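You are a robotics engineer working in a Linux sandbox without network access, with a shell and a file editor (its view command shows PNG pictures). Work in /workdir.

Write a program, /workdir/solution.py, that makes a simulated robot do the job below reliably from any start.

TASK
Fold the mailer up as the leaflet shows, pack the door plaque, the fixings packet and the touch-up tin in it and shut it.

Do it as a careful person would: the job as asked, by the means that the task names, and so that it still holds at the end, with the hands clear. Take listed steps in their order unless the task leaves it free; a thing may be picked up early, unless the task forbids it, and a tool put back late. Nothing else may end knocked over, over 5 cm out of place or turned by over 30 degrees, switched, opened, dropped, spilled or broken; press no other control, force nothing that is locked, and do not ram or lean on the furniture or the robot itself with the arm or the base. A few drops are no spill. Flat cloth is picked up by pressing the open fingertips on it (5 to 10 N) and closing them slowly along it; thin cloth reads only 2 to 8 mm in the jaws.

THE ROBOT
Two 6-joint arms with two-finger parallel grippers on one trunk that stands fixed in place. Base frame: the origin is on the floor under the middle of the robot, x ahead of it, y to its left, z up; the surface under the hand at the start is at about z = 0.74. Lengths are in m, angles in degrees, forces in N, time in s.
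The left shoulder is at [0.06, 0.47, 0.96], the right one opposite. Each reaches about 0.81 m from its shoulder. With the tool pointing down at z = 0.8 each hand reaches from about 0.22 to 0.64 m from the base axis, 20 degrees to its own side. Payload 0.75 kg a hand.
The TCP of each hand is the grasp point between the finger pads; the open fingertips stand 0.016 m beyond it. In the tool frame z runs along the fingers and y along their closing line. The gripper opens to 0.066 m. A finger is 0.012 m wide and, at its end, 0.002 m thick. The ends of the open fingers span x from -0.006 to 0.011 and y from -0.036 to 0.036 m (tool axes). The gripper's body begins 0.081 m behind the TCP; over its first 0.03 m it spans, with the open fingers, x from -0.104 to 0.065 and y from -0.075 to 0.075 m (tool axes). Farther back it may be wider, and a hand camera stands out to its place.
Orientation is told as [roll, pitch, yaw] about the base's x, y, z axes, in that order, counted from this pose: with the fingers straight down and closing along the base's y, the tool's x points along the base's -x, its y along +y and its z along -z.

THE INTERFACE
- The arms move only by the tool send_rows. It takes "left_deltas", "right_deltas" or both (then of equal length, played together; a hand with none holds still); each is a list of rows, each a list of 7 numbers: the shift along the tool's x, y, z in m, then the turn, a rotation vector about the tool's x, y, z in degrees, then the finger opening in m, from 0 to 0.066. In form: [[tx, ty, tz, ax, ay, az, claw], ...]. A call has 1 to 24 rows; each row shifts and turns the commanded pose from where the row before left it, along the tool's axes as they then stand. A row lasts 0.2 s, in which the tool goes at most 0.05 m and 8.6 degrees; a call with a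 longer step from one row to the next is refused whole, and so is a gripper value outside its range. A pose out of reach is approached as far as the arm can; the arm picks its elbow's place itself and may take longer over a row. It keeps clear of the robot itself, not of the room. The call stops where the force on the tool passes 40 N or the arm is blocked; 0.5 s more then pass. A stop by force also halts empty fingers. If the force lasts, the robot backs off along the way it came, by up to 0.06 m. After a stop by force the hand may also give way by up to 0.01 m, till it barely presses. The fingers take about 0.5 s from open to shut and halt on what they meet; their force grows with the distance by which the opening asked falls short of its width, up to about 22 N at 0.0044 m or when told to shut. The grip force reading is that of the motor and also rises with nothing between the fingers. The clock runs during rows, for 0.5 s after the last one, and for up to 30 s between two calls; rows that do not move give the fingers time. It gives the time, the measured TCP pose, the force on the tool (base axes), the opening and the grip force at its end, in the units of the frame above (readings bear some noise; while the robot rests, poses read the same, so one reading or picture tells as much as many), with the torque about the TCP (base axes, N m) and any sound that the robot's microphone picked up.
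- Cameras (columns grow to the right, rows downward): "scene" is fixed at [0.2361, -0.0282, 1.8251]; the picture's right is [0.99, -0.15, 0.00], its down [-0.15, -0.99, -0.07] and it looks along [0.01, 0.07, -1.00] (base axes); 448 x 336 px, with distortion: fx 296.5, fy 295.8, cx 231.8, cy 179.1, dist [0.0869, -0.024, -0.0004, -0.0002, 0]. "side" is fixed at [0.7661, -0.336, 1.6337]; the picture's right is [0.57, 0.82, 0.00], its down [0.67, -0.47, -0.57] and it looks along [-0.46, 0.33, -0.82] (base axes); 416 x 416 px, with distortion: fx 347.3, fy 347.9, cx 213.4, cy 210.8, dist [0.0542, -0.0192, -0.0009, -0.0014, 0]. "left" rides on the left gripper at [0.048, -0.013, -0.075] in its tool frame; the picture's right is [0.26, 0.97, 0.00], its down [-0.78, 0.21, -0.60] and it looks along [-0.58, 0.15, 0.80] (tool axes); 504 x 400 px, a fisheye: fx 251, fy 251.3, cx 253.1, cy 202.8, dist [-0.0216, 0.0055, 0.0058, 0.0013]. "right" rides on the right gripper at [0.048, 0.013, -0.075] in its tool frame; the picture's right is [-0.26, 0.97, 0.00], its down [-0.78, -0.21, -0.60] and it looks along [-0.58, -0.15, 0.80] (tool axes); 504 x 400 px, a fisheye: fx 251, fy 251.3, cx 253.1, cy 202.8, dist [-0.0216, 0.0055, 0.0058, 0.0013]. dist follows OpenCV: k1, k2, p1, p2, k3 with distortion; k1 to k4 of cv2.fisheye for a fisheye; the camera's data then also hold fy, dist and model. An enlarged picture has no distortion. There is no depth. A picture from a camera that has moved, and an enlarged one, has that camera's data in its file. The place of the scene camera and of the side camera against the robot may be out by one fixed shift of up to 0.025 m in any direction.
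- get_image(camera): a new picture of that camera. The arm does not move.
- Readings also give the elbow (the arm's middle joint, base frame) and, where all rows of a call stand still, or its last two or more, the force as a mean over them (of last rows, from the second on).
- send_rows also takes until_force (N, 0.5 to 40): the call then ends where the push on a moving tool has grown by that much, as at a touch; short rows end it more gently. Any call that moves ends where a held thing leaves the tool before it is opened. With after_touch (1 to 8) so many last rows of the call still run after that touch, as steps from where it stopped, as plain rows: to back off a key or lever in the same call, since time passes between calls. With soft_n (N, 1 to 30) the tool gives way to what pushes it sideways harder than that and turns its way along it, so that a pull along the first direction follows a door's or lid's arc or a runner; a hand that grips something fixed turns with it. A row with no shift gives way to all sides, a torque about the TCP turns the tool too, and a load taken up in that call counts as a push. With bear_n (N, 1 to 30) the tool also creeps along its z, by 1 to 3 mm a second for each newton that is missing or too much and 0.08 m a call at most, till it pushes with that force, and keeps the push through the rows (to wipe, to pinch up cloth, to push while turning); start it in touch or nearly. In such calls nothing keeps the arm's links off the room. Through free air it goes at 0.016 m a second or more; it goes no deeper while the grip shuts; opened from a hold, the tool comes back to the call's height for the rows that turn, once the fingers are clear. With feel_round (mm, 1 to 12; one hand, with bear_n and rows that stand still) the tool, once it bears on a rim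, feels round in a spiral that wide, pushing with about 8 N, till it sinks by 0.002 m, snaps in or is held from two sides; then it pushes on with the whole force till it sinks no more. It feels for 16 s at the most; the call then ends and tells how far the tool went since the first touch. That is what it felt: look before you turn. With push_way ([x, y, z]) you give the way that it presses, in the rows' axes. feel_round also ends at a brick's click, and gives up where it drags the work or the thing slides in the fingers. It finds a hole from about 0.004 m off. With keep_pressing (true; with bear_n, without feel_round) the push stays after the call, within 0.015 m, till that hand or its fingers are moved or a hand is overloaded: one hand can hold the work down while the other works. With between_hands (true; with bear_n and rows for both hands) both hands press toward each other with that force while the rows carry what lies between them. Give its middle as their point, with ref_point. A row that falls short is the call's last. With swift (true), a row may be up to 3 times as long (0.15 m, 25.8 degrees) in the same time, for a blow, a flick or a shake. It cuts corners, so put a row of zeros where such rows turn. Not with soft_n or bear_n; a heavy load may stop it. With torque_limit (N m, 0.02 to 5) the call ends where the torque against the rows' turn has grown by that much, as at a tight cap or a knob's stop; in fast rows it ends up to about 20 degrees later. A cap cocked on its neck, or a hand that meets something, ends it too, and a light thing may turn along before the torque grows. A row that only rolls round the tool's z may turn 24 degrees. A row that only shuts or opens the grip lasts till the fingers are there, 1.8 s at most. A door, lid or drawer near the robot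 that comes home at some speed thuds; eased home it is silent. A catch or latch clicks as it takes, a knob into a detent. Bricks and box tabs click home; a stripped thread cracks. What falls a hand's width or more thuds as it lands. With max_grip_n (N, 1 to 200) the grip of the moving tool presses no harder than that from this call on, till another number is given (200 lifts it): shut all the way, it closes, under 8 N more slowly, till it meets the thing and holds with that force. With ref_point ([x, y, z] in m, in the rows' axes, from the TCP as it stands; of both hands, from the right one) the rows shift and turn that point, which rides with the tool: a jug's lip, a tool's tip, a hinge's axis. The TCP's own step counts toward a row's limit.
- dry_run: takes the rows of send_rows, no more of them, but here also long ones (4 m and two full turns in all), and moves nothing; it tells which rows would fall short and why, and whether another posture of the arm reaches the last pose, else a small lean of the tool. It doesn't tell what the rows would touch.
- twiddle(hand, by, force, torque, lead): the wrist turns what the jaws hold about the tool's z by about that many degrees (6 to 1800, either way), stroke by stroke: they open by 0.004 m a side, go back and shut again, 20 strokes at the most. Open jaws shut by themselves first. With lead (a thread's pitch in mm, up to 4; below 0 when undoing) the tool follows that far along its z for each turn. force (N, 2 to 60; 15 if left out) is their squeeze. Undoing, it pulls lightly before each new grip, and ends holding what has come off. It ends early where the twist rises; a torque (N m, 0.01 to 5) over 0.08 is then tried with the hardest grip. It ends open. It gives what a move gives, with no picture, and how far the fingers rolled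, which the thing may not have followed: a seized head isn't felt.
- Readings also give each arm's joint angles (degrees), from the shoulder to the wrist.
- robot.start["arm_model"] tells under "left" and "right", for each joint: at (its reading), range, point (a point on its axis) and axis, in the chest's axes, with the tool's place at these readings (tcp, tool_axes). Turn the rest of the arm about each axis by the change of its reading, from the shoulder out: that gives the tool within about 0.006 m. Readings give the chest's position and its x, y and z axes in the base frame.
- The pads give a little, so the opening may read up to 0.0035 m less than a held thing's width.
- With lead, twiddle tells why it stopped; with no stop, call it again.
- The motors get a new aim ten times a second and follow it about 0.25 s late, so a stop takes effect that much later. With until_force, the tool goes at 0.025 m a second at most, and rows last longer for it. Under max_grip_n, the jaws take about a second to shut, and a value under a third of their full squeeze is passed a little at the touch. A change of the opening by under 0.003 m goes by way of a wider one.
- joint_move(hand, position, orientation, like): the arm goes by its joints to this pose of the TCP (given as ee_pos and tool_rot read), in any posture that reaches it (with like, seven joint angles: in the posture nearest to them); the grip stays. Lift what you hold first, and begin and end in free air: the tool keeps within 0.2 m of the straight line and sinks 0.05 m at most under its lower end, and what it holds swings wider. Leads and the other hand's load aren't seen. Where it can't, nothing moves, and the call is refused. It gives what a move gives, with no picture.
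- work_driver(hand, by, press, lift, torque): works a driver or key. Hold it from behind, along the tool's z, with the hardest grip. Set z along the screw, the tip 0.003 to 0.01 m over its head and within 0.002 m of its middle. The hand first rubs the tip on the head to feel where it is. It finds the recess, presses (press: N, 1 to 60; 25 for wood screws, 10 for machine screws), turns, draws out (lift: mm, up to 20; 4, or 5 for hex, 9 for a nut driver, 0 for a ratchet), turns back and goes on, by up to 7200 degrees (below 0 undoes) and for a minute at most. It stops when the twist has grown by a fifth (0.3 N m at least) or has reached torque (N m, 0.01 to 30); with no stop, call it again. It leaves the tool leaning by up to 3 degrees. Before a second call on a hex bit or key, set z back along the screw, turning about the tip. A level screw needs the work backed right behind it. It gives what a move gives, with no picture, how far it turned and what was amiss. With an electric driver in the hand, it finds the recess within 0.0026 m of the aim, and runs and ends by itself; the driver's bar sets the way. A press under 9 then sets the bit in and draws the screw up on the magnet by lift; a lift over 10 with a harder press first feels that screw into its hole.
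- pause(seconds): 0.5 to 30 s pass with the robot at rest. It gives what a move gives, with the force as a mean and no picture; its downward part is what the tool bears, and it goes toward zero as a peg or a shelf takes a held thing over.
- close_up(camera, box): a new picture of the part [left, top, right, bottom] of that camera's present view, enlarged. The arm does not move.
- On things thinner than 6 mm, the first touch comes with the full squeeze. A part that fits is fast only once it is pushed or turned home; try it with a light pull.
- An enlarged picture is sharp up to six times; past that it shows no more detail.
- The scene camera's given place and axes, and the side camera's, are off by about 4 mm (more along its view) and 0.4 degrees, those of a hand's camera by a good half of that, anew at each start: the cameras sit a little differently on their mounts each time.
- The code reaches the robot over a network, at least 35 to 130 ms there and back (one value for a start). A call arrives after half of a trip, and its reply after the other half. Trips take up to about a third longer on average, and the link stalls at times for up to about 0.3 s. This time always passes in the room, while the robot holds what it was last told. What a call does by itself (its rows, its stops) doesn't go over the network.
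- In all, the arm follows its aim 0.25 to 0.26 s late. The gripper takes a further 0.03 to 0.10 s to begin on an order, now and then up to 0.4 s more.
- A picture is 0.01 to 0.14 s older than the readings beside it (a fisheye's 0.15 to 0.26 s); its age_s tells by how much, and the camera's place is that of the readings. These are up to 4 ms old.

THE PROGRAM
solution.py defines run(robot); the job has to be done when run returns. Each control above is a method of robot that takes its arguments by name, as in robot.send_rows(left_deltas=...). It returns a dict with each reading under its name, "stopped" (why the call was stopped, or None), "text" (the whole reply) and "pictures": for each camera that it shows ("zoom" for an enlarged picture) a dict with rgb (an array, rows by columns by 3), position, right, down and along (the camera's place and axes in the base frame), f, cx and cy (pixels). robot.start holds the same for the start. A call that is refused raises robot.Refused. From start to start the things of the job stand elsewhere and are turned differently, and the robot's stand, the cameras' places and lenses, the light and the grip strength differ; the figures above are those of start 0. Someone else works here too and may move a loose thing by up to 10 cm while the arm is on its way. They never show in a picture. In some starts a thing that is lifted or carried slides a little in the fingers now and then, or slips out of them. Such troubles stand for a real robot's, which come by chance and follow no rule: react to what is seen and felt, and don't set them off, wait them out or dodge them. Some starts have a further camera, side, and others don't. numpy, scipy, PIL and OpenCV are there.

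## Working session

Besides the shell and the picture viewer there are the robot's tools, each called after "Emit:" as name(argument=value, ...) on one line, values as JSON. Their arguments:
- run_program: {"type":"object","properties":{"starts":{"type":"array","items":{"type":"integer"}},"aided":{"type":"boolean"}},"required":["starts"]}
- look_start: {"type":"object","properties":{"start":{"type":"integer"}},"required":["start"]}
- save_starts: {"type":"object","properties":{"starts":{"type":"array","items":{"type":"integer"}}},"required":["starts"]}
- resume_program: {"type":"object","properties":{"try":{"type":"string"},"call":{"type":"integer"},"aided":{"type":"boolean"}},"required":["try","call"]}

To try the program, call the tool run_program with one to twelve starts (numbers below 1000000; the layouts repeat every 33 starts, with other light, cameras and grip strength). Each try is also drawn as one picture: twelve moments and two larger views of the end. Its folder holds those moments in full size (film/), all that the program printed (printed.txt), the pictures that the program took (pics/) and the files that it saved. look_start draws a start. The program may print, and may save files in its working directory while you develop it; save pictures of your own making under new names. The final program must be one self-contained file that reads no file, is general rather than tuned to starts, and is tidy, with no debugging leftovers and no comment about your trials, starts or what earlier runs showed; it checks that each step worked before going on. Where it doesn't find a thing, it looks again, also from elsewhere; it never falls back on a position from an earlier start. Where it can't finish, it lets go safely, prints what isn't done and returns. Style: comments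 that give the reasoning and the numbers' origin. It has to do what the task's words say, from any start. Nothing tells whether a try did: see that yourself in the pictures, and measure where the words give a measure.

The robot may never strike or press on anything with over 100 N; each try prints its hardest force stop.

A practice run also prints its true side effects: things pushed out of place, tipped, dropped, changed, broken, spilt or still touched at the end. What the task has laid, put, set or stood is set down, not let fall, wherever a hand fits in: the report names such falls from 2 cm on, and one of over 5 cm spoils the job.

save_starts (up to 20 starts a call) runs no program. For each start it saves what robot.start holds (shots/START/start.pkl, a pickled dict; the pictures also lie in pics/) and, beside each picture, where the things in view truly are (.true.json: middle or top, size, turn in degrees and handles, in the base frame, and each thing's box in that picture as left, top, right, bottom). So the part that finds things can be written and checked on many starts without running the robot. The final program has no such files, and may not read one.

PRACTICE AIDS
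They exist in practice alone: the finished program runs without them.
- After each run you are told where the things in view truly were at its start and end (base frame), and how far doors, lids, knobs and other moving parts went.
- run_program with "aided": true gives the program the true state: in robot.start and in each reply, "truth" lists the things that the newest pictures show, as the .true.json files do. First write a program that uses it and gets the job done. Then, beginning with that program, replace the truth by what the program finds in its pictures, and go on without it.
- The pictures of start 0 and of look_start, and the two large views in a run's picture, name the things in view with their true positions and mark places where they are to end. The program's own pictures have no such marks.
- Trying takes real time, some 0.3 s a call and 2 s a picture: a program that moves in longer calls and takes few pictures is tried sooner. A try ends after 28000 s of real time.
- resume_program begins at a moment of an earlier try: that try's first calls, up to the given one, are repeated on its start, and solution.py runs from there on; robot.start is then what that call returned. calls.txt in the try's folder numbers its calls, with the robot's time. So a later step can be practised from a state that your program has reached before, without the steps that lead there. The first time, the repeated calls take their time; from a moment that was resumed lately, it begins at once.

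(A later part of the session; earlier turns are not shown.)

```bash
cd /workdir; wc -l src/*.py; cat src/p5_job.py
```

```text
   388 src/p1_base.py
   377 src/p2_sight.py
    77 src/p3_items.py
   277 src/p4_poses.py
   790 src/p5_job.py
  1909 total


# ----------------------------------------------------------------------------------- the job

class Job:
    # Where the mailer is worked on (x, y, yaw in degrees). The flat blank must stay short of the leaflet
    # (x > 0.6) and the hands that come from the front must stay off the robot's stand (x < 0.2).
    FLAT_SPOT, WALL_SPOT, RIGHT_SPOT = (0.30, -0.025, -110), (0.403, 0.01, -97), (0.385, 0, -85)
    LID_SPOT, PACK_SPOT = (0.365, 0, -90), (0.372, 0, -90)
    # What the card and the low parts of the hands sweep there (x from, to, y from, to), and spots outside of it.
    WORK_AREAS = ((0.1, 0.62, -0.30, 0.27), (0.32, 0.44, -0.385, 0), (0.40, 0.52, 0, 0.385))
    ASIDE = {"left": np.array([(0.30, 0.36)]),
             "right": np.array([(0.50, -0.36), (0.39, -0.44), (0.27, -0.38), (0.52, -0.46), (0.28, -0.47)])}

    def __init__(self, robot):
        self.robot, self.body = robot, Body(robot)
        self.arm = self.body.arm
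        self.fixed = {name: (cam, np.zeros(6)) for name, cam in robot.start["pictures"].items() if name not in HANDS}
        self.place, self.angle = Place(0.33, 0, -np.pi / 2), {}
        self.locked = {}        # angle and doubt of the hinges that the folded walls hold
        self.items, self.white, self.carrying = {}, {}, None

    # ---- moving, in the mailer's frame unless another place is given

    def move(self, ways, at=None, **options):
        self.body.move({h: [(at or self.place).world(w) for w in ws] for h, ws in ways.items()}, **options)

    def travel(self, ways, at=None, **options):
        self.body.travel({h: [(at or self.place).world(w) for w in ws] for h, ws in ways.items()}, **options)

    def held_at(self, hand):
        return self.place.own(self.arm[hand].goal)

    def towards(self, spot, w, step):
        """The waypoints that carry a hand's pose w along as the mailer goes to a spot."""
        goal = Place(*spot[:2], np.radians(spot[2]))
        ways = [p.world(w) for p in self.place.path(goal, step)]
        self.place = goal
        return [goal.own(w) for w in ways]

    def back_out(self, hand):
        """Open the fingers a little and draw them back the way they point."""
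        arm = self.arm[hand]
        w = arm.goal._replace(grip=arm.opening + 0.012, push=np.zeros(3))
        self.body.move({hand: [w, None, None, w._replace(p=w.p - 0.05 * w.R[:, 2] + 0.02 * EZ)]})

    @contextmanager
    def guarded(self, hand):
        """If the hand is blocked in these moves, it backs out while the other holds on. The next look judges the rest."""
        other = HANDS[hand == "left"]
        try:
            holding = self.arm[other].goal
            yield
        except Blocked:
            self.back_out(hand)
            self.body.move({other: [holding]})

    def stand_back(self):
        """Both hands high and to the sides, where they hide nothing from the cameras above."""
        self.body.travel({h: [Way(np.array([0.27, -0.36 * s, 1.03]), turn(EZ, 35 * s) @ R_DOWN, MAX_OPEN)] for h, s in SIDE.items()})

    # ---- looking

    def hand_picture(self, hand):
        """A picture with the camera's data in the tool's frame. It is up to 0.26 s old, so the hand must have rested."""
        if self.body.just_moved:
            time.sleep(0.3)
            self.body.just_moved = False
        return self.arm[hand].mounted(self.robot.get_image(camera=hand)["pictures"][hand])

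    def picture(self, name, around=None):
        """A picture with its camera's true data; a fixed camera zooms in on the points `around`."""
        if name in HANDS:
            return self.arm[name].camera(self.hand_picture(name))
        self.body.just_moved = False
        cam, correction = self.fixed[name]
        if around is None:
            return nudged(self.robot.get_image(camera=name)["pictures"][name], correction)
        size = np.array(cam["rgb"].shape[1::-1])
        uv = project(nudged(cam, correction), around)
        half = size / 2 * np.clip(np.max(np.ptp(uv, axis=0) / size), 1 / 5, 1)
        middle = np.clip((uv.min(0) + uv.max(0)) / 2, half, size - half)
        box = [int(v) for v in (*(middle - half), *(middle + half))]
        return nudged(self.robot.close_up(camera=name, box=box)["pictures"]["zoom"], correction)

    def surroundings(self, margin):
        points = self.place.point(np.vstack(outlines(folded(self.angle))))
        return np.vstack([points + margin * d for d in (EX, -EX, EY, -EY)])

    def view(self, name, around=None, white=None):
        doubt = (0.004, 0.0012) if name in HANDS else (0.0003, 0.0005)      # what calibration leaves, in rad and m
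        return View(self.picture(name, around), self.place, self.angle, doubt, white)

    def suppose(self, changed):
        """Take these angles and the locked ones for the next fit; gives their doubts."""
        known = {**self.locked, **changed}
        self.angle = dict(self.angle, **{k: angle for k, (angle, _) in known.items()})
        return {k: doubt for k, (_, doubt) in known.items()}

    def look(self, changed=None, loose=0.005, sought=None):
        """Measure the mailer. `changed` gives the expected angle and its doubt for each hinge that has moved."""
        doubts = self.suppose(changed or {})
        views = [self.view(name, self.surroundings(0.03)) for name in ("scene", *HANDS)]
        self.place, self.angle, *_ = track(views, self.place, self.angle, doubts, loose, sought)

    def bent_to(self, changed):
        """Look, and give the angle of the first of these hinges, wherever it may stand."""
        hinge = next(iter(changed))
        self.look(changed, sought=hinge)
        return self.angle[hinge]

    def look_widely(self, reach=0.12, degrees=28):
        """Find the mailer where nothing holds it: someone may have moved it."""
        for _ in range(2):
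            view, doubts = self.view("scene", self.surroundings(reach)), self.suppose({})
            fit = track([view], search(view, self.place, self.angle, reach, degrees), self.angle, doubts, 0.005)
            if fit.share > (0.2 if self.angle else 0.5):        # edges inside the folded mailer are faint
                self.place = fit.place
                return
            self.stand_back()
        raise Trouble("the mailer is not to be seen")

    def follow_mailer(self):
        """While no hand holds the folded mailer, make sure that it is still where it was."""
        before = self.place
        self.look_widely()
        if self.place.near(before, 0.006, 3):
            self.place = before         # all three cameras measured that, which is finer
        else:
            self.look()

    def expect(self, changed, low, high):
        angle = self.bent_to(changed)
        if not low <= angle <= high:
            raise Trouble(f"the {next(iter(changed))} crease stands at {angle:.0f} degrees, not {low} to {high}")

    # ---- calibration

    def survey(self):
        """Find the blank, and use it as the target that tells where the hands and the cameras truly are."""
        self.stand_back()
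        self.look_widely(0.19, 44)
        for _ in range(3):
            first = self.place
            if self.calibrate():
                return
            self.place = first
            self.stand_back()
            self.look_widely()
        raise Trouble("the hands' cameras could not be calibrated on the blank")

    def calibrate(self):
        before = {name: self.view(name, self.surroundings(0.04)) for name in self.fixed}
        first = blank = self.place
        sightings, pictures = {h: [] for h in HANDS}, {h: [] for h in HANDS}
        # X, Y, z, lean, its azimuth and the hand's turn: postures like those of the work, all well above the items.
        for X, Y, z, lean, azimuth, yaw in ((150, 40, 170, 0, 0, 0), (150, 110, 120, 15, 0, -35), (190, 60, 90, 35, 0, -85),
                                            (130, -10, 130, 25, -40, -60), (120, 150, 110, 20, 60, 10), (130, 60, 80, 15, 0, 30)):
            self.move({h: [way((s * X, Y, z), leaning(lean, azimuth)[0] * [s, 1, 1], (-cos(yaw), s * sin(yaw), 0), 66)]
                       for h, s in SIDE.items()}, at=Place(0.30, 0.2 * first.origin[1], -np.pi / 2), free=True)
            for h, arm in self.arm.items():
                mounted = self.hand_picture(h)
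                pictures[h].append(mounted["rgb"])
                view, about = View(arm.camera(mounted), blank, {}, (0.07, 0.015)), arm.pose.p
                found = locate_camera(view, blank, about)
                if found:
                    self.white.setdefault(h, view.white)        # for pictures that show no card
                    cam = carried(nudged(view.cam, found[0], about), blank.R.T, -blank.R.T @ blank.origin)
                    sightings[h].append(Sighting(arm.q, mounted, cam, blank.local(about) / 1000, weights(4 * found[1], 0.002, 0.0005)))
        self.look_widely()
        if not self.place.near(first, 0.004, 1.5) or min(map(len, sightings.values())) < 4:
            return False
        mounts = {}
        for h, arm in self.arm.items():     # the dark fingers stand out in the brightest of all the pictures
            x, H = locate_mount(dict(sightings[h][0].mounted, rgb=np.max(pictures[h], 0)), arm.opening)
            mounts[h] = (x, weights(6 * H, 0.0005, 0.0003))
        self.place = fit_arms(self.arm, sightings, mounts, blank)
        for name, view in before.items():
            view.doubt = np.repeat([0.005, 0.015], 3)
            found = locate_camera(view, self.place, view.cam["position"])
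            if found:
                self.fixed[name] = (self.fixed[name][0], found[0])
            elif name == "scene":
                return False
        return True

    # ---- the things to pack

    def spot_item(self, item, view, middle=(0.44, 0), reach=(0.28, 0.56), foot=0.0):
        mailer = [self.place.point(p) for p in outlines(folded(self.angle))]
        return find_item(view, item, middle, reach, mailer, foot) or (None, 0)

    def find_items(self, items):
        """Look for items all over the table, from one lookout after the other till each is plain to see."""
        best = {item: (None, 0) for item in items}
        for lookout in (None, (0.24, 0.16), (0.40, 0.28)):
            if lookout is None:
                self.stand_back()
            else:
                self.body.travel({h: [Way(np.array([lookout[0], -s * lookout[1], 1.05]), R_DOWN)] for h, s in SIDE.items()})
            for name in ("scene", *HANDS[::-1]):
                unsure = [item for item in items if best[item][1] < 0.55]
                if unsure:
                    view = self.view(name, white=self.white.get(name))
                    for item in unsure:
                        best[item] = max(best[item], self.spot_item(item, view), key=lambda f: f[1])
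            if min(score for _, score in best.values()) > 0.5:
                break
        for item, (at, _) in best.items():
            if at is None:
                raise Trouble(f"the {item.name} is not to be seen")
            self.items[item] = at

    def awkwardness(self, hand, w):
        """How badly a pose near the table suits the arm and its surroundings; 0 is easy, from 10 on unfit."""
        arm = self.arm[hand]
        q = arm.posture(w.p, w.R)
        if not arm.allows(q, 0.12) or not arm.allows(arm.solve(w.p + 0.07 * EZ, w.R, q), 0.05):
            return np.inf
        x, y, z = (w.p + GRIPPER @ w.R.T).T
        stand = np.maximum(x - 0.21, z - 0.85).min()
        leaflet = (x - 0.3 * (z - TABLE))[y > -0.25].max(initial=0) - 0.59
        elbow, wrist, roll = np.degrees(q[[2, 4, 5]])
        return (max(0, -stand) * 1000 + max(0, leaflet) * 300 + max(0, 55 - elbow) / 4 + max(0, 20 - wrist) / 2
                + max(0, abs(roll) - 120) / 15 + abs(roll) / 200)

    def choose_grasp(self, item, at, stances):
        """The easiest turn of the item's frame and (lean, cant) of the hand, with its awkwardness."""
        turns = np.radians(np.arange(0, 360, 180 if item.length > item.width else 20))
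        options = [(Place(*at.xyr[:2], at.yaw + t), stance) for t in turns for stance in stances]
        costs = [self.awkwardness(item.hand, p.world(grasp(*stance, 0, 66))) + abs(stance[0]) / 40 + abs(stance[1]) / 4 for p, stance in options]
        return (*options[int(np.argmin(costs))], min(costs))

    def holds(self, item):
        return abs(1000 * self.arm[item.hand].opening - item.width + 1.5) < 4.5

    def pick(self, item, stances):
        """Take an item and lift it 30 mm. Gives the stance, or None if none of them reaches it."""
        hand, wide = item.hand, min(item.width + 22, 66)
        for _ in range(6):
            at, stance, cost = self.choose_grasp(item, self.items[item], stances)
            if cost > 10:
                return None
            self.body.travel({hand: [self.raised(hand, TABLE + 0.12), at.world(grasp(*stance, 60, wide))]})
            seen, score = self.spot_item(item, self.view(hand, white=self.white[hand]), at.xyr[:2], (0.13, 0.13))
            if seen is None:
                self.find_items([item])
                continue
            self.items[item] = seen
            twist = (seen.yaw - at.yaw + np.pi / 2) % np.pi - np.pi / 2 if item.length > item.width else 0
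            seen = Place(*seen.xyr[:2], at.yaw + twist)
            if not seen.near(at, 0.02, 15) or score < 0.42:
                continue
            with self.guarded(hand):
                self.move({hand: [grasp(*stance, 24, wide)]}, at=seen, free=True)
                self.body.settle(hand)
                self.move({hand: [grasp(*stance, 0, wide), None]}, at=seen, step=0.008)
                if self.body.error(hand)[2] < 0.006:        # else a finger stands on the item
                    self.move({hand: [grasp(*stance, 0, 0), None, None, None, grasp(*stance, 30, 0)]}, at=seen, step=0.015)
                    if self.holds(item):
                        self.carrying = (item, stance, seen)
                        return stance
                    self.move({hand: [grasp(*stance, 4, 0), grasp(*stance, 4, wide), None]}, at=seen)
            self.move({hand: [grasp(*stance, 60, wide)]}, at=seen)
        raise Trouble(f"the {item.name} could not be picked up")

    def raised(self, hand, z):
        goal = self.arm[hand].goal
        return Way(np.r_[goal.p[:2], max(goal.p[2], z)], goal.R)

    def set_down(self, item, stance, at, foot, rise):
        """Lower the held item till it stands `foot` mm above the table, let go and rise."""
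        loose = item.width + 7
        with suppress(Blocked):     # it stands sooner if it has slid in the fingers
            self.move({item.hand: [grasp(*stance, foot + 8, 0), grasp(*stance, foot, 0), None]}, at=at, step=0.012)
        self.carrying = None
        opened = at.own(self.arm[item.hand].goal)._replace(grip=loose / 1000)
        self.move({item.hand: [opened, None, None, None, grasp(*stance, foot + rise, loose)]}, at=at, step=0.02)
< truncated lines 286-544 >
...{other: lift, hand: [finger(230, 110, 40), finger(245, 50, 44), finger(243, 8), None]}, free=True)
        self.move({hand: [finger(220, 5), None]}, step=0.008)
        self.move({other: lower, hand: [finger(218, 7), side_push(hand, 14, 8, 46, 0, Y), None, None]})
        self.expect({f"{hand} outer": (11, 5), f"{hand} top": (6, 3), f"{hand} inner": (6, 3)}, 5, 30)

    def roll_side(self, hand, Y):
        """Raise the outer wall and roll the inner wall over the ears, all in one sweep of one finger."""
        rise = zip((22, 30, 38, 46, 54, 62, 69, 75, 81, 86, 90), (10, 14, 18, 24, 30, 38, 46, 55, 65, 76, 90),
                   (46, 46, 46, 46, 46, 46, 45, 42, 38, 32, 28), (0, 0, 0, 0, 10, 25, 40, 50, 52, 52, 50),
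                   (*np.linspace(Y, -27, 8), -25, -24, -22), (0, 0, 0, 0, 0, 1, 3, 6, 9, 13, 15))
        over = [side_roll(hand, *a) for a in ((105, 35, 22), (120, 37, 16), (135, 39, 10))]
        down = [side_roll(hand, *a) for a in ((147, 39, 6), (158, 38, 3), (168, 36, 0))]
        self.move({hand: [side_push(hand, *a) for a in rise] + over + [None]})
        self.move({hand: down + [side_pinch(hand, 14, z=34, Y=-15, forward=19), None]})
        self.look({f"{hand} outer": (90, 3), f"{hand} top": (72, 8), f"{hand} inner": (108, 8)})

    def click_side(self, hand):
        """Pinch the rolled wall and rock it under 20 N till its tabs click into the floor's slots."""
        def pinch(grip, down=0, **options):
            return side_pinch(hand, grip, down, **{"Y": 2, "forward": 24, **options})

        clicks = self.body.clicks
        for rocked in range(20):
            if rocked % 4 == 0:     # the fingers slip down the wall as they rock, so they take it anew
                self.move({hand: ([pinch(0, 4), pinch(14), None] if rocked else [pinch(22, z=32, Y=-10), pinch(22), pinch(14)])
                           + [pinch(0), None, None, pinch(0, 10)]})
                self.look()
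            if self.body.clicks == clicks:
                with suppress(Blocked):
                    self.move({hand: [pinch(0, 20, lean=7), pinch(0, 20, lean=-7), None]})
            if self.body.clicks > clicks:
                break
        else:
            raise Trouble(f"the {hand} wall's tabs do not click")
        self.move({hand: [pinch(0, 4), pinch(20), None]})
        self.locked.update({"front": (88, 3.5), f"{hand} outer": (90, 0.7), f"{hand} top": (83, 3), f"{hand} inner": (98, 3),
                            f"{hand} back ear": (90, 0.5), f"{hand} front ear": (90, 0.5)})
        self.look()

    def left_side(self):
        self.fold_ear("left", "front")
        self.straighten_front()
        self.fold_ear("left", "back")
        self.hook_side("left", [back_pinch(88, 3), back_pinch(76, pitch=7), back_pinch(70, pitch=24), None],
                       [back_pinch(76, pitch=8), back_pinch(86, 3), back_pinch(92, 16), None], 20)
        self.roll_side("left", 20)

    def hand_over(self):
        """The finished left wall becomes the handle, and the right hand lets the back wall go."""
        self.click_side("left")
        self.move({"left": [side_pinch("left", 16), side_pinch("left", 0), None, None, side_pinch("left", 0, 12)]})
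        self.move({"right": [back_pinch(90, 2), back_fork(88, depth=-8, grip=16), back_fork(86, depth=-14, grip=30),
                             back_fork(86, 160, 112, -14, 30)]})
        self.look({"back": (86, 3)})
        self.slide(self.RIGHT_SPOT)

    def slide(self, spot):
        """The left hand slides the mailer by its wall."""
        held = self.held_at("left")
        self.move({"left": [pushing(held, -EZ)]})
        self.move({"left": self.towards(spot, pushing(held, (0, 0, 0)), 0.008) + [pushing(held, -12 * EZ), None]})
        self.look(loose=0.008)

    def right_side(self):
        self.fold_ear("right", "back", via=[])
        self.fold_ear("right", "front", via=[way((200, 0, 150), *leaning(30, 10, 90), 40)])
        held = self.held_at("left")

        def tipped(degrees, down):
            return pushing(swung(held, -EY, degrees, -95 * EX), -down * EZ)

        self.hook_side("right", [tipped(0, 4), tipped(8, 2), tipped(14, 2), None], [tipped(7, 2), tipped(0, 4), tipped(0, 10), None], -28)
        self.roll_side("right", -28)
        self.click_side("right")
        self.move({"right": [side_pinch("right", 30, z=100, Y=-30, forward=24)]})
        self.spread_front()

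    def spread_front(self):
        """Lean the front wall out as far as its ears let it; friction keeps it there. That gives the tuck 7 mm more room."""
        with self.guarded("right"):
            self.move({"right": [inside_front(24, 90), inside_front(18, 50)]})
            self.move({"right": [inside_front(8), inside_front(0), inside_front(0, force=5)] + [None] * 5 + [inside_front(18)]}, step=0.005)
        self.move({"right": [inside_front(24, 100)]})
        self.locked["front"] = (83.7, 1)

    # ---- the lid's flaps

    def crease_tuck(self):
        """Twist the tuck to about 100 degrees, and pull the lid back meanwhile to make room for packing.

        It must rest at about 45 degrees: only its spring against the front wall holds the lid shut.
        """
        self.slide(self.LID_SPOT)
        for _ in range(3):
            lid, tuck = self.angle["lid"], self.angle.get("tuck", 0)
            self.travel({"right": [tuck_fork(lid, tuck, 50, off=90)]})
            with self.guarded("right"):
                self.move({"right": [tuck_fork(lid, tuck, 50), tuck_fork(lid, tuck, 18), tuck_fork(lid, tuck, lead=25), None]}, free=True)
                self.move({"right": [tuck_fork(lid + (-48 - lid) * t, tuck + (99 - tuck) * t, lead=42, load=4 * t)
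                                     for t in np.linspace(0.1, 1, 10)] + [None] * 12})
                self.move({"right": [tuck_fork(-35, 81, lead=36, load=2), tuck_fork(-22, 62, lead=20), tuck_fork(-22, 57, 30, 10),
                                     tuck_fork(-22, 57, 50)]})
            self.move({"right": [tuck_fork(-22, 57, 50, off=80)]})
            self.locked["back"] = (83.2, 0.8)       # it was pulled back as far as its ears let it go
            if self.bent_to({"tuck": (46, 7), "lid": (-20, 6)}) > 32:
                return
        raise Trouble("the tuck does not stay folded in")

    def fold_wing(self, hand):
        """Bend a wing to 166 degrees, so that it rests square to the lid and passes inside the wall."""
        def flap(ahead):        # the lid gives way to the push
            return wing_flap(hand, self.angle["lid"] + ahead)

        s = SIDE[hand]
        self.travel({hand: [way((200 * s, 20, 150), *leaning(55, 90 - 85 * s), 40), flap(0).at(100, 10, -18, 40)]})
        for _ in range(4):
            with self.guarded(hand):
                self.move({hand: [flap(0).at(85, 5, -18, 40), flap(0).at(45, 0, -18, 40)]}, free=True)
                self.move({hand: [flap(np.interp(a, [0, 40, 100], [2, 8, 3])).bent(a, 0.5)
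                                  for a in (*np.linspace(10, 120, 13), 130, 140, 150, 166)] + [None] * 10})
                self.move({hand: [flap(3).bent(a, 0) for a in (150, 135, 120, 105, 90)] + [flap(3).at(35, 10, 42, 50)]})
            self.move({hand: [flap(3).at(90, 15, 25, 50)]})
            if self.bent_to({f"{hand} wing": (93, 6), "lid": (self.angle["lid"] + 1, 4)}) > 84:
                return
        raise Trouble(f"the {hand} wing does not stay folded in")

    def right_wing(self):
        self.fold_wing("right")
        self.slide(self.PACK_SPOT)
        held = pushing(self.held_at("left"), (0, 0, 0))
        opened = held._replace(grip=0.025)
        self.move({"left": [held, opened, None, shifted(opened, 0, -35, 70), shifted(opened, -100, -35, 90)]})

    def left_wing(self):
        self.travel({"right": [way((190, -30, 150), *leaning(25, -10, 45)), shifted(inside_tip(100), 40, -45, 0)]})
        self.follow_mailer()
        self.move({"right": [shifted(inside_tip(90), 0, -30, 0), inside_tip(40), inside_tip(16)]}, free=True)
        self.move({"right": [inside_tip(6), inside_tip(6, 15), None]}, step=0.003)
        self.look()
        self.fold_wing("left")
        self.move({"right": [inside_tip(8), inside_tip(40), shifted(inside_tip(95), 0, -30, 0), shifted(inside_tip(110), 170, -45, 0)]})
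        self.look()

    # ---- shutting

    def look_at_lid(self, *guesses):
        """Fit the mailer from each guess of (lid, tuck) and keep the best: white on white, a wrong one may fit in part."""
        self.travel({h: [watching(h)] for h in HANDS})
        views = [self.view(name, self.surroundings(0.07), self.white.get(name)) for name in ("scene", *HANDS)]
        fits = []
        for lid, tuck in guesses:
            doubts = self.suppose({"lid": (lid, 6), "tuck": (tuck, 4)})
            fits.append(track(views, search(views[0], self.place, self.angle, 0.05, 8), self.angle, doubts, 0.006))
        # The shut lid's plain top fits almost any picture in part, so it counts only if it wins clearly.
        self.place, self.angle, *_ = max(fits, key=lambda fit: fit.score - 25 * (fit.angles["lid"] > 80))

    def bring_lid_forward(self):
        """Sweep the lid to 60 degrees, so that it rests at about 30. The mailer would slide or tip if it were not held."""
        lid, tuck = self.angle["lid"], self.angle["tuck"]
        first = over_lid(lid - 5, 108)
        self.travel({"left": [shifted(first, -120, 0, 80), shifted(first, -35, 0, 75)], "right": [shifted(on_wall(100), 40, 0, 0), on_wall(90)]})
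        with self.guarded("left"):
            self.move({"left": [shifted(first, 0, 0, 12)], "right": [on_wall(81)]}, free=True)
            self.body.settle(*HANDS)
            self.move({"left": [first], "right": [on_wall(71), on_wall(71, 12), None]}, step=0.004)
            self.move({"left": [over_lid(a, np.interp(a, [10, 60], [100, 104])) for a in np.linspace(lid + 2, 60, 18)] + [None] * 8})
            self.move({"left": [over_lid(a, radius) for a, radius in ((46, 106), (34, 114), (24, 130), (24, 175))]})
        self.move({"left": [shifted(over_lid(24, 170), -170, 0, 0)], "right": [on_wall(72), on_wall(88), shifted(on_wall(100), 50, 0, 0)]})
        self.look_at_lid((30, tuck + 2), (8, tuck + 2), (-15, tuck))

    def tuck_in(self):
        """Curl the tuck under one fingertip till it slips in behind the front wall, then press the lid down."""
        lid, tuck = self.angle["lid"], self.angle["tuck"]

        def pressed(least, *pose, **options):       # a lid that rests farther forward is never pushed back
            return on_tuck(max(least, lid + 6), *pose, **options)

        def hand(tip, pitch, push=(0, 0, 0)):
            return closing_hand((24, *tip), pitch, 18, push)

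        above = on_tuck(lid, tuck, 44, 0, gap=20)
        self.travel({"left": [shifted(above, -130, 0, 45), above], "right": [backstop(30, 130), backstop(30, 70)]})
        with self.guarded("left"):
            self.move({"left": [on_tuck(lid, tuck, 44, 0, gap=7)], "right": [backstop(22)]}, free=True)
            self.body.settle(*HANDS)
            # From about 45 degrees on the push turns backward, so the other hand then backs the mailer.
            self.move({"left": [on_tuck(lid + 2, tuck + 4, 44, 0.5), pressed(30, tuck + 9, 41),
                                pressed(36, max(61, tuck + 11), 35), pressed(45, max(68, tuck + 14), 28), None],
                       "right": [None, backstop(12), backstop(3), backstop(0)]})
            extra = np.zeros(3)
            for pair in (((49, 76, 24), (52, 84, 21)), ((55, 91, 19), (58, 97, 18)), ((62, 99, 18), (65, 99, 18)), ((69, 99, 18), (73, 98, 18))):
                self.move({"left": [pressed(*a, 0.8, extra=extra) for a in pair] + [None]})
                if self.body.error("left")[2] > 0.011:
                    raise Blocked("the finger has slipped off the tuck, and the hand rests on the lid")
                extra = extra - 400 * self.body.error("left") @ self.place.R       # 0.4 N for each mm that the hand is off
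            force = self.held_at("left").push
            # The hand pitches back, so that its far finger takes the lid over as the near one leaves the tuck.
            self.move({"left": [hand((-48, 67), 14, force - 2 * EZ), hand((-51, 69), 7, 0.5 * force - 5 * EZ), hand((-54, 73), 2, -7 * EZ), None]})
            if self.body.error("left")[2] > 0.008:      # pressed home like this, the lid would be creased too far to try again
                raise Blocked("the tuck stands on the front wall")
            self.move({"left": [hand((-58, 78), -5, -10 * EZ), hand((-64, 82), -12, -14 * EZ), None, None], "right": [backstop(2), backstop(10)]})
            self.body.pause(3)
            self.move({"left": [hand((-64, z), -12) for z in (84, 100)]})
        clear = closing_hand((24, -64, 200), -12, 30, (0, 0, 0))
        self.move({"left": [clear, shifted(clear, -150, 0, 0)], "right": [backstop(22, 60), backstop(30, 140)]})
        self.look_at_lid((98, 80), (57, 10), (55, 48), (32, 54))

    def shut_lid(self):
        self.look_at_lid((self.angle["lid"], self.angle["tuck"]))
        for _ in range(6):
            if self.angle["lid"] < 20:
                self.bring_lid_forward()
            else:
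                self.tuck_in()
            if self.angle["lid"] > 88:
                return
        raise Trouble("the lid does not stay shut")

    def give_up(self):
        """Put back what is carried, and take both hands out of the mailer the way their fingers point."""
        for arm in self.arm.values():
            arm.resync()
        if self.carrying and self.holds(self.carrying[0]):
            item, stance, at = self.carrying
            self.body.travel({item.hand: [at.world(grasp(*stance, 90, 0))]}, straight=True)
            self.set_down(item, stance, at, 0, 70)
        for hand in HANDS:
            self.back_out(hand)
        self.stand_back()


STEPS = (("finding the blank", "survey"),
         ("making room", "clear_table drag_blank"),
         ("raising the front and back walls", "pry_wing lift_back pinch_back carry_forward crease_front raise_front"),
         ("folding the ears and side walls", "left_side hand_over right_side"),
         ("folding the lid's flaps", "crease_tuck right_wing left_wing"),
         ("packing", "pack_items"),
         ("shutting the lid", "shut_lid stand_back"))


def run(robot):
    job = Job(robot)
    for i, (_, steps) in enumerate(STEPS):
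        try:
            for step in steps.split():
                getattr(job, step)()
        except (Trouble, robot.Refused) as why:
            print(f"Stopped because {why}. Not done: {'; '.join(what for what, _ in STEPS[i:])}.")
            try:
                job.give_up()
            except (Trouble, robot.Refused) as why:
                print(f"The hands could not be drawn clear: {why}.")
            return
    print("The mailer is folded, packed and shut.")
```

```bash
cd /workdir; sed -n 284,546p src/p5_job.py
```

```text
        blank = np.vstack([p.points for p in PANELS.values()])
        swept = np.vstack([p.point(blank) for p in self.place.path(goal, 0.02)])
        x, y, _ = outline.T
        return (np.linalg.norm(outline[:, None] - swept, axis=2).min() < 0.02
                or any(np.any((x0 < x) & (x < x1) & (y0 < y) & (y < y1)) for x0, x1, y0, y1 in self.WORK_AREAS))

    def set_aside(self, item):
        """Put an item on a free spot beside the work, turned so that it is easy to pack from there."""
        others = [p.origin[:2] for other, p in self.items.items() if other != item]
        spots = [spot for spot in self.ASIDE[item.hand] if all(np.linalg.norm(spot - p) > 0.095 for p in others)]
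        for _ in range(3):
            stance = self.pick(item, [(lean, cant) for lean in (0, -12, 12, -22, 22, -32) for cant in (0, -8, 8)])
            if stance is None:
                self.find_items([item])
                continue
            options = [Place(*spot, yaw) for spot in spots[:2] for yaw in np.radians(np.arange(0, 360, 30))]
            at = min(options, key=lambda p: self.awkwardness(item.hand, p.world(grasp(*stance, 0, 66)))
                     + self.choose_grasp(item._replace(length=item.length + 1), p, [(item.lean, 0)])[2])
            self.travel({item.hand: [grasp(*stance, 30, 0)]}, at=at, straight=True)
            if self.holds(item):
                self.set_down(item, stance, at, 0, 70)
                self.items[item] = at
                return
            self.find_items([item])
        raise Trouble(f"the {item.name} could not be set aside")

    def clear_table(self):
        self.find_items(ITEMS)
        moved = [self.set_aside(item) for item in ITEMS if self.in_the_way(item)]
        if moved:
            self.body.travel({h: [self.raised(h, TABLE + 0.15)] for h in HANDS})
        self.body.travel({h: [self.place.world(drag_tip(h, 0, 130))] for h in HANDS})

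    def pack(self, item):
        hand, s, foot = item.hand, SIDE[item.hand], item.berth[2]

        def berth():
            return Place(*self.place.point(item.berth)[:2], self.place.yaw + np.radians(item.berth_turn))

        def beside(X, Y, z, grip=0):
            return shifted(self.place.own(berth().world(grasp(*stance, z, grip))), s * X, Y, 0)

        for _ in range(5):
            stance = self.pick(item, [(item.lean, 0)])
            if stance is None:
                self.set_aside(item)
                continue
            # It is carried low, and only lifted over the 68 mm wall at the last moment, well in front of the wing.
            self.travel({hand: [beside(230, -25, 30)]}, straight=True)
            self.follow_mailer()
            if self.holds(item):
                self.move({hand: [beside(185, -25, 82), beside(30, -25, 82), beside(0, 0, 76)]}, free=True)
                self.body.settle(hand)
            if self.holds(item):
                self.set_down(item, stance, berth(), foot, 76 - foot)
                self.move({hand: [beside(20, -25, 90, item.width + 7), beside(200, -25, 100, 66)]})
                del self.items[item]
                self.look()
                return
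            self.move({hand: [beside(230, -25, 100, 66)]})
            self.find_items([item])
            if np.all(np.abs(self.place.local(self.items[item].origin)[:2]) < (80, 48)):        # it slipped into the mailer
                del self.items[item]
                return
        raise Trouble(f"the {item.name} keeps slipping out of the fingers")

    def pack_items(self):
        for item in ITEMS:
            self.pack(item)

    # ---- the flat blank and its back wall

    def drag_blank(self):
        """Slide the blank to its spot under two fingertips; they grip better than the table does."""
        goal = Place(*self.FLAT_SPOT[:2], np.radians(self.FLAT_SPOT[2]))
        for _ in range(6):
            if self.place.near(goal, 0.01, 3):
                return
            start = self.place
            end = Place(*(goal.xyr + np.clip((goal.xyr - start.xyr) * [0.07, 0.07, 0.2], -0.1, 0.1)))       # the blank trails a little
            Y = {h: np.clip(40 * (start.origin[0] < 0.34) - 110 * s * np.tan((start.yaw + end.yaw + np.pi) / 2), -38, 40)
                 for h, s in SIDE.items()}
            self.move({h: [drag_tip(h, Y[h], 70), drag_tip(h, Y[h], 25)] for h in HANDS}, free=True)
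            self.look_widely()
            if not self.place.near(start, 0.008, 4):
                continue
            self.move({h: [drag_tip(h, Y[h], 12), drag_tip(h, Y[h], 3), drag_tip(h, Y[h], 3, 5.5)] for h in HANDS}, step=0.005)
            with suppress(Blocked):     # late in a wide turn an arm can come too near the robot's body
                self.body.move({h: [p.world(drag_tip(h, Y[h], 3, 5.5)) for p in start.path(end, 0.006)] + [None] for h in HANDS})
            self.place = goal
            self.body.move({h: [self.raised(h, self.arm[h].goal.p[2] + z) for z in (0, 0.009, 0.057)] for h in HANDS}, step=0.015)
            self.look_widely()
        raise Trouble("the blank does not slide to its spot")

    def pry_wing(self):
        """No finger fits under flat card. Lift the light right wing by friction on its edge, till its crease keeps a gap."""
        self.move({"left": [lid_tip(60), lid_tip(30)], "right": [wing_end(0, 9, z=60), wing_end(0, 9, z=30)]}, free=True)
        self.look()
        self.move({"left": [lid_tip(14)], "right": [wing_end(0, 9, z=12)]}, free=True)
        self.body.settle(*HANDS)
        self.move({"left": [lid_tip(6), lid_tip(6, 14), None]}, step=0.003)
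        for _ in range(5):
            self.move({"right": [wing_end(0, 9, z=4), wing_end(0, 8, z=0), wing_end(0, 8, up=-3, z=0), None]}, step=0.004)
            self.move({"right": [wing_end(0, -2, 9, -3, z=0), None]}, step=0.004)
            self.move({"right": [wing_end(a, -2, 9, a / 14) for a in (0, 7, 14, 21, 27)]})
            self.move({"right": [wing_end(a, -2, a / 4, a / 28) for a in (21, 15)] + [wing_end(12, 12)]})
            if self.bent_to({"right wing": (9, 5)}) > 6:
                return
        raise Trouble("the wing does not come off the table")

    def lift_back(self):
        """Slip a finger under the wing and lift the lid and the back wall, far enough for the hand to fork the wall."""
        def under(a, most=0):
            return wing_edge(a, -deep, 38, depth=-3, up=moment(0.4, a, most) / 145)

        self.move({"left": [lid_tip(6), lid_tip(30), floor_tip(30), floor_tip(12)],
                   "right": [wing_end(12, 14, z=35), wing_edge(0, 14, 25, z=30), wing_edge(0, 12, 35, z=20)]}, free=True)
        self.body.settle("left")
        self.move({"left": [floor_tip(6), floor_tip(6, 14), None]}, step=0.003)
        for deep in (9, 11, 13, 15):        # the finger is steep, so the edge holds on it only while it presses
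            self.move({"right": [wing_edge(0, 14, 35, z=20), wing_edge(0, 12, 35, z=10)]}, free=True)
            self.body.settle("right")
            self.move({"right": [wing_edge(0, 9, 35, z=1), wing_edge(0, 9, 35, -3, z=1), None, wing_edge(0, -deep, 35, -2, z=1), None]}, step=0.006)
            self.move({"right": [under(a) for a in range(4, 71, 4)] + [None] * 10})
            self.move({"right": [under(a, 70) for a in range(66, 33, -4)] + [wing_edge(33, 25, 38, depth=-8), wing_edge(36, 50, 34)]})
            if self.bent_to({"back": (23, 7), "lid": (2, 5), "right wing": (10, 5)}) > 16:
                return
            self.move({"right": [wing_edge(18, 35, 35)]})
        raise Trouble("the back wall does not come off the table")

    def pinch_back(self):
        rest = self.angle["back"]
        self.travel({"right": [way((190, 140, 130), leaning(20, 30)[0], -EX, 36), back_fork(rest, 165, 95, 30)]})
        self.move({"right": [back_fork(rest, 125, 80, -6), back_fork(rest, 112, 76, -9)]}, free=True)
        self.body.settle("right")
        self.move({"right": [back_fork(rest, 76, 57, -9), None]}, step=0.008)
        self.move({"right": [back_fork(a, load=1) for a in np.linspace(rest, 62, 11)[1:]]
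                   + [back_fork(62, grip=g, load=1) for g in (30, 24, 18, 12, 6)]
                   + [shut(back_fork(62, grip=3, load=1)), None, None, back_pinch(58)]})
        self.expect({"back": (57, 4), "lid": (-5, 9), "right wing": (4, 7)}, 44, 72)
        if self.arm["right"].opening < 0.001:
            raise Trouble("the fingers missed the back wall")

    # ---- the front wall

    def carry_forward(self):
        """With the lid up the mailer fits farther out, where a hand has room in front of it."""
        self.move({"left": [floor_tip(6), floor_tip(50), way((-30, 0, 90), *leaning(29, 186, 35))]})
        self.move({"right": self.towards(self.WALL_SPOT, shifted(back_pinch(58), 0, 0, 3), 0.012) + [back_pinch(61, 3), None]})
        self.look({"back": (61, 4)}, loose=0.008)

    def crease_front(self):
        """Pin the front wall and tip the floor up against it, so that the wall then stands off the table."""
        def tipped(pitch):
            return back_pinch(np.interp(pitch, [0, 25, 60], [61, 66, 96]), pitch=pitch)

        self.move({"left": [front_tip(60), front_tip(30), front_tip(14)]}, free=True)
        self.move({"left": [front_tip(7), front_tip(7, 14), None]}, step=0.003)
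        self.move({"right": [pushing(tipped(a), np.array([0, -sin(a), cos(a)]) * moment(WALL, a) / 130) for a in range(4, 61, 4)] + [None] * 8})
        self.move({"left": [front_tip(7), front_tip(30), way((-70, -100, 100), *leaning(29, 186, 35))],
                   "right": [back_pinch(90, pitch=54)]}, step=0.015)
        self.move({"right": [tipped(a) for a in range(50, -1, -5)] + [back_pinch(62, 4), back_pinch(62, 8), None]})
        self.expect({"front": (30, 8), "back": (62, 4)}, 18, 50)

    def raise_front(self):
        """Bend the front wall to 151 degrees so that it rests upright, and raise the back wall meanwhile."""
        def raised(a):
            return pushing(back_pinch(a), 0.6 * back_fork(a, load=1).push - 10 * EZ)

        rest = self.angle["front"]
        behind = front_finger(rest)
        self.move({"left": [shifted(behind, 0, -10, 60), shifted(behind, 0, -10, 0)]}, free=True)
        self.body.settle("left")
        held = self.arm["right"].pose.p
        self.move({"left": [front_finger(a) for a in np.linspace(rest, 134, 18)]})
        # The push slides the mailer some millimetres, and the holding hand with it.
        slid = Place(*self.place.point((self.arm["right"].pose.p - held) @ self.place.R * 1000 * EY)[:2], self.place.yaw)
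        for a in (142, 147):        # the ears meet the flat side walls here and give way only slowly
            with suppress(Blocked):
                self.move({"left": [front_finger(a)] + [None] * 7}, at=slid)
        self.body.pause(2)
        self.move({"left": [front_finger(a, 153) for a in (146, 138, 130)]}, at=slid)
        self.move({"right": [raised(a) for a in np.linspace(68, 92, 6)] + [back_pinch(92, 14)] + [None] * 5})
        self.move({"left": [front_finger(a, 153) for a in np.linspace(122, 92, 5)]})
        self.leave_front(88)
        self.expect({"front": (86, 4), "back": (88, 5), "left front ear": (-13, 4), "right front ear": (-13, 4)}, 65, 110)
        if self.angle["back"] < 84:     # the mailer slid away under the push
            self.move({"right": [back_pinch(92, 14), None]})
            self.look({"back": (87, 4)})
        self.angle["front"] = 85.5      # edge on, the wall is measured less finely than its crease follows from the bend

    def leave_front(self, front):
        free = front_finger(front, 153, gap=9)
        self.move({"left": [free, shifted(free, -20, 0, 50)]})
        self.travel({"left": [OVER_CORNER, ear_flap("left", "front", 86).at(100, 50, -10, 40)]})

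    def straighten_front(self):
        """Folding the ear bends its wall outward. Below 83 degrees the ear then stands too high for the tabs to click."""
        for _ in range(4):
            rest = self.angle["front"]
            if rest > 84.5:
                return
            free = front_finger(min(rest, 82), 153, gap=9)
            self.travel({"left": [OVER_CORNER, shifted(free, -20, 0, 50)]})
            with self.guarded("left"):
                self.move({"left": [shifted(free, 0, 0, 25), free]}, free=True)
                self.move({"left": [front_finger(a, 153) for a in (88, 94, 99)] + [None] * 10})     # till the ear meets the floor
            self.leave_front(84)
            self.look({"front": (85.5, 4), "left front ear": (self.angle["left front ear"], 3)})

    # ---- ears and side walls

    def fold_ear(self, hand, wall, via=None):
        """Bend an ear to 156 degrees, so that it rests square to its wall."""
        name, most = f"{hand} {wall} ear", 156
        for again in range(4):
            if again:
                self.put_back(hand)
            # The front ears met the floor when their wall was bent over, and stand up to 20 degrees outward.
            flap, start = ear_flap(hand, wall, self.angle[wall]), -18 if wall == "front" else 0
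            behind = 49 * sin(start) - 18
            if via is not None:
                self.travel({hand: via + [flap.at(100, 50, -10, 40)]})
            with self.guarded(hand):
                self.move({hand: [flap.at(95, 40, -10, 40), flap.at(70, 15, behind - 2, 40), flap.at(40, flap.climb(start), behind, 40)]})
                self.body.settle(hand)
                self.move({hand: [flap.bent(a) for a in (*np.linspace(start - 5, 40, 10), 50, 60, 70, 80, 88)]})
                if flap.free_wall:      # far from the holding hand, this push turns the mailer by some degrees
                    self.look({name: (86, 6)})
                self.move({hand: [flap.bent(a) for a in (*range(96, 127, 6), 134, 142, 150, most)] + [None] * 2})
                self.body.pause(2)
                self.move({hand: [flap.bent(a, 0) for a in (150, 138, 126, 114, 102, 90)] + [flap.at(35, 15, 39, 50)]})
            self.move({hand: [flap.at(80, 45, 20, 50)]})
            if self.bent_to({name: (88, 8), **({wall: (82, 4)} if flap.free_wall else {})}) > 82:
                return
            via, most = None, most + 3 * (self.angle[name] > 72)
        raise Trouble(f"the {name} does not stay folded in")

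    def put_back(self, hand):
        """After a stroke of this hand has failed, the other takes the mailer back to where that stroke has room."""
        if hand == "right":
            return self.slide(self.RIGHT_SPOT)
        x, y, yaw = self.WALL_SPOT
        self.move({"right": [back_pinch(84, 2)]})
        self.move({"right": self.towards((x - 0.012, y, yaw), back_pinch(84, 2), 0.008) + [back_pinch(92, 14), None]})
        self.look({"back": (88, 4)}, loose=0.008)

    def hook_side(self, hand, lift, lower, Y):
        """The other hand lifts the mailer, a finger goes under the side wall, and the mailer is set down again."""
        def finger(X, z, lean=46):
            return side_finger(hand, X, z, lean, 0, Y)

        other = HANDS[hand == "left"]
        self.move({other: lift, hand: [finger(230, 110, 40), finger(245, 50, 44), finger(243, 8), None]}, free=True)
        self.move({hand: [finger(220, 5), None]}, step=0.008)
        self.move({other: lower, hand: [finger(218, 7), side_push(hand, 14, 8, 46, 0, Y), None, None]})
        self.expect({f"{hand} outer": (11, 5), f"{hand} top": (6, 3), f"{hand} inner": (6, 3)}, 5, 30)

    def roll_side(self, hand, Y):
        """Raise the outer wall and roll the inner wall over the ears, all in one sweep of one finger."""
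        rise = zip((22, 30, 38, 46, 54, 62, 69, 75, 81, 86, 90), (10, 14, 18, 24, 30, 38, 46, 55, 65, 76, 90),
                   (46, 46, 46, 46, 46, 46, 45, 42, 38, 32, 28), (0, 0, 0, 0, 10, 25, 40, 50, 52, 52, 50),
                   (*np.linspace(Y, -27, 8), -25, -24, -22), (0, 0, 0, 0, 0, 1, 3, 6, 9, 13, 15))
```

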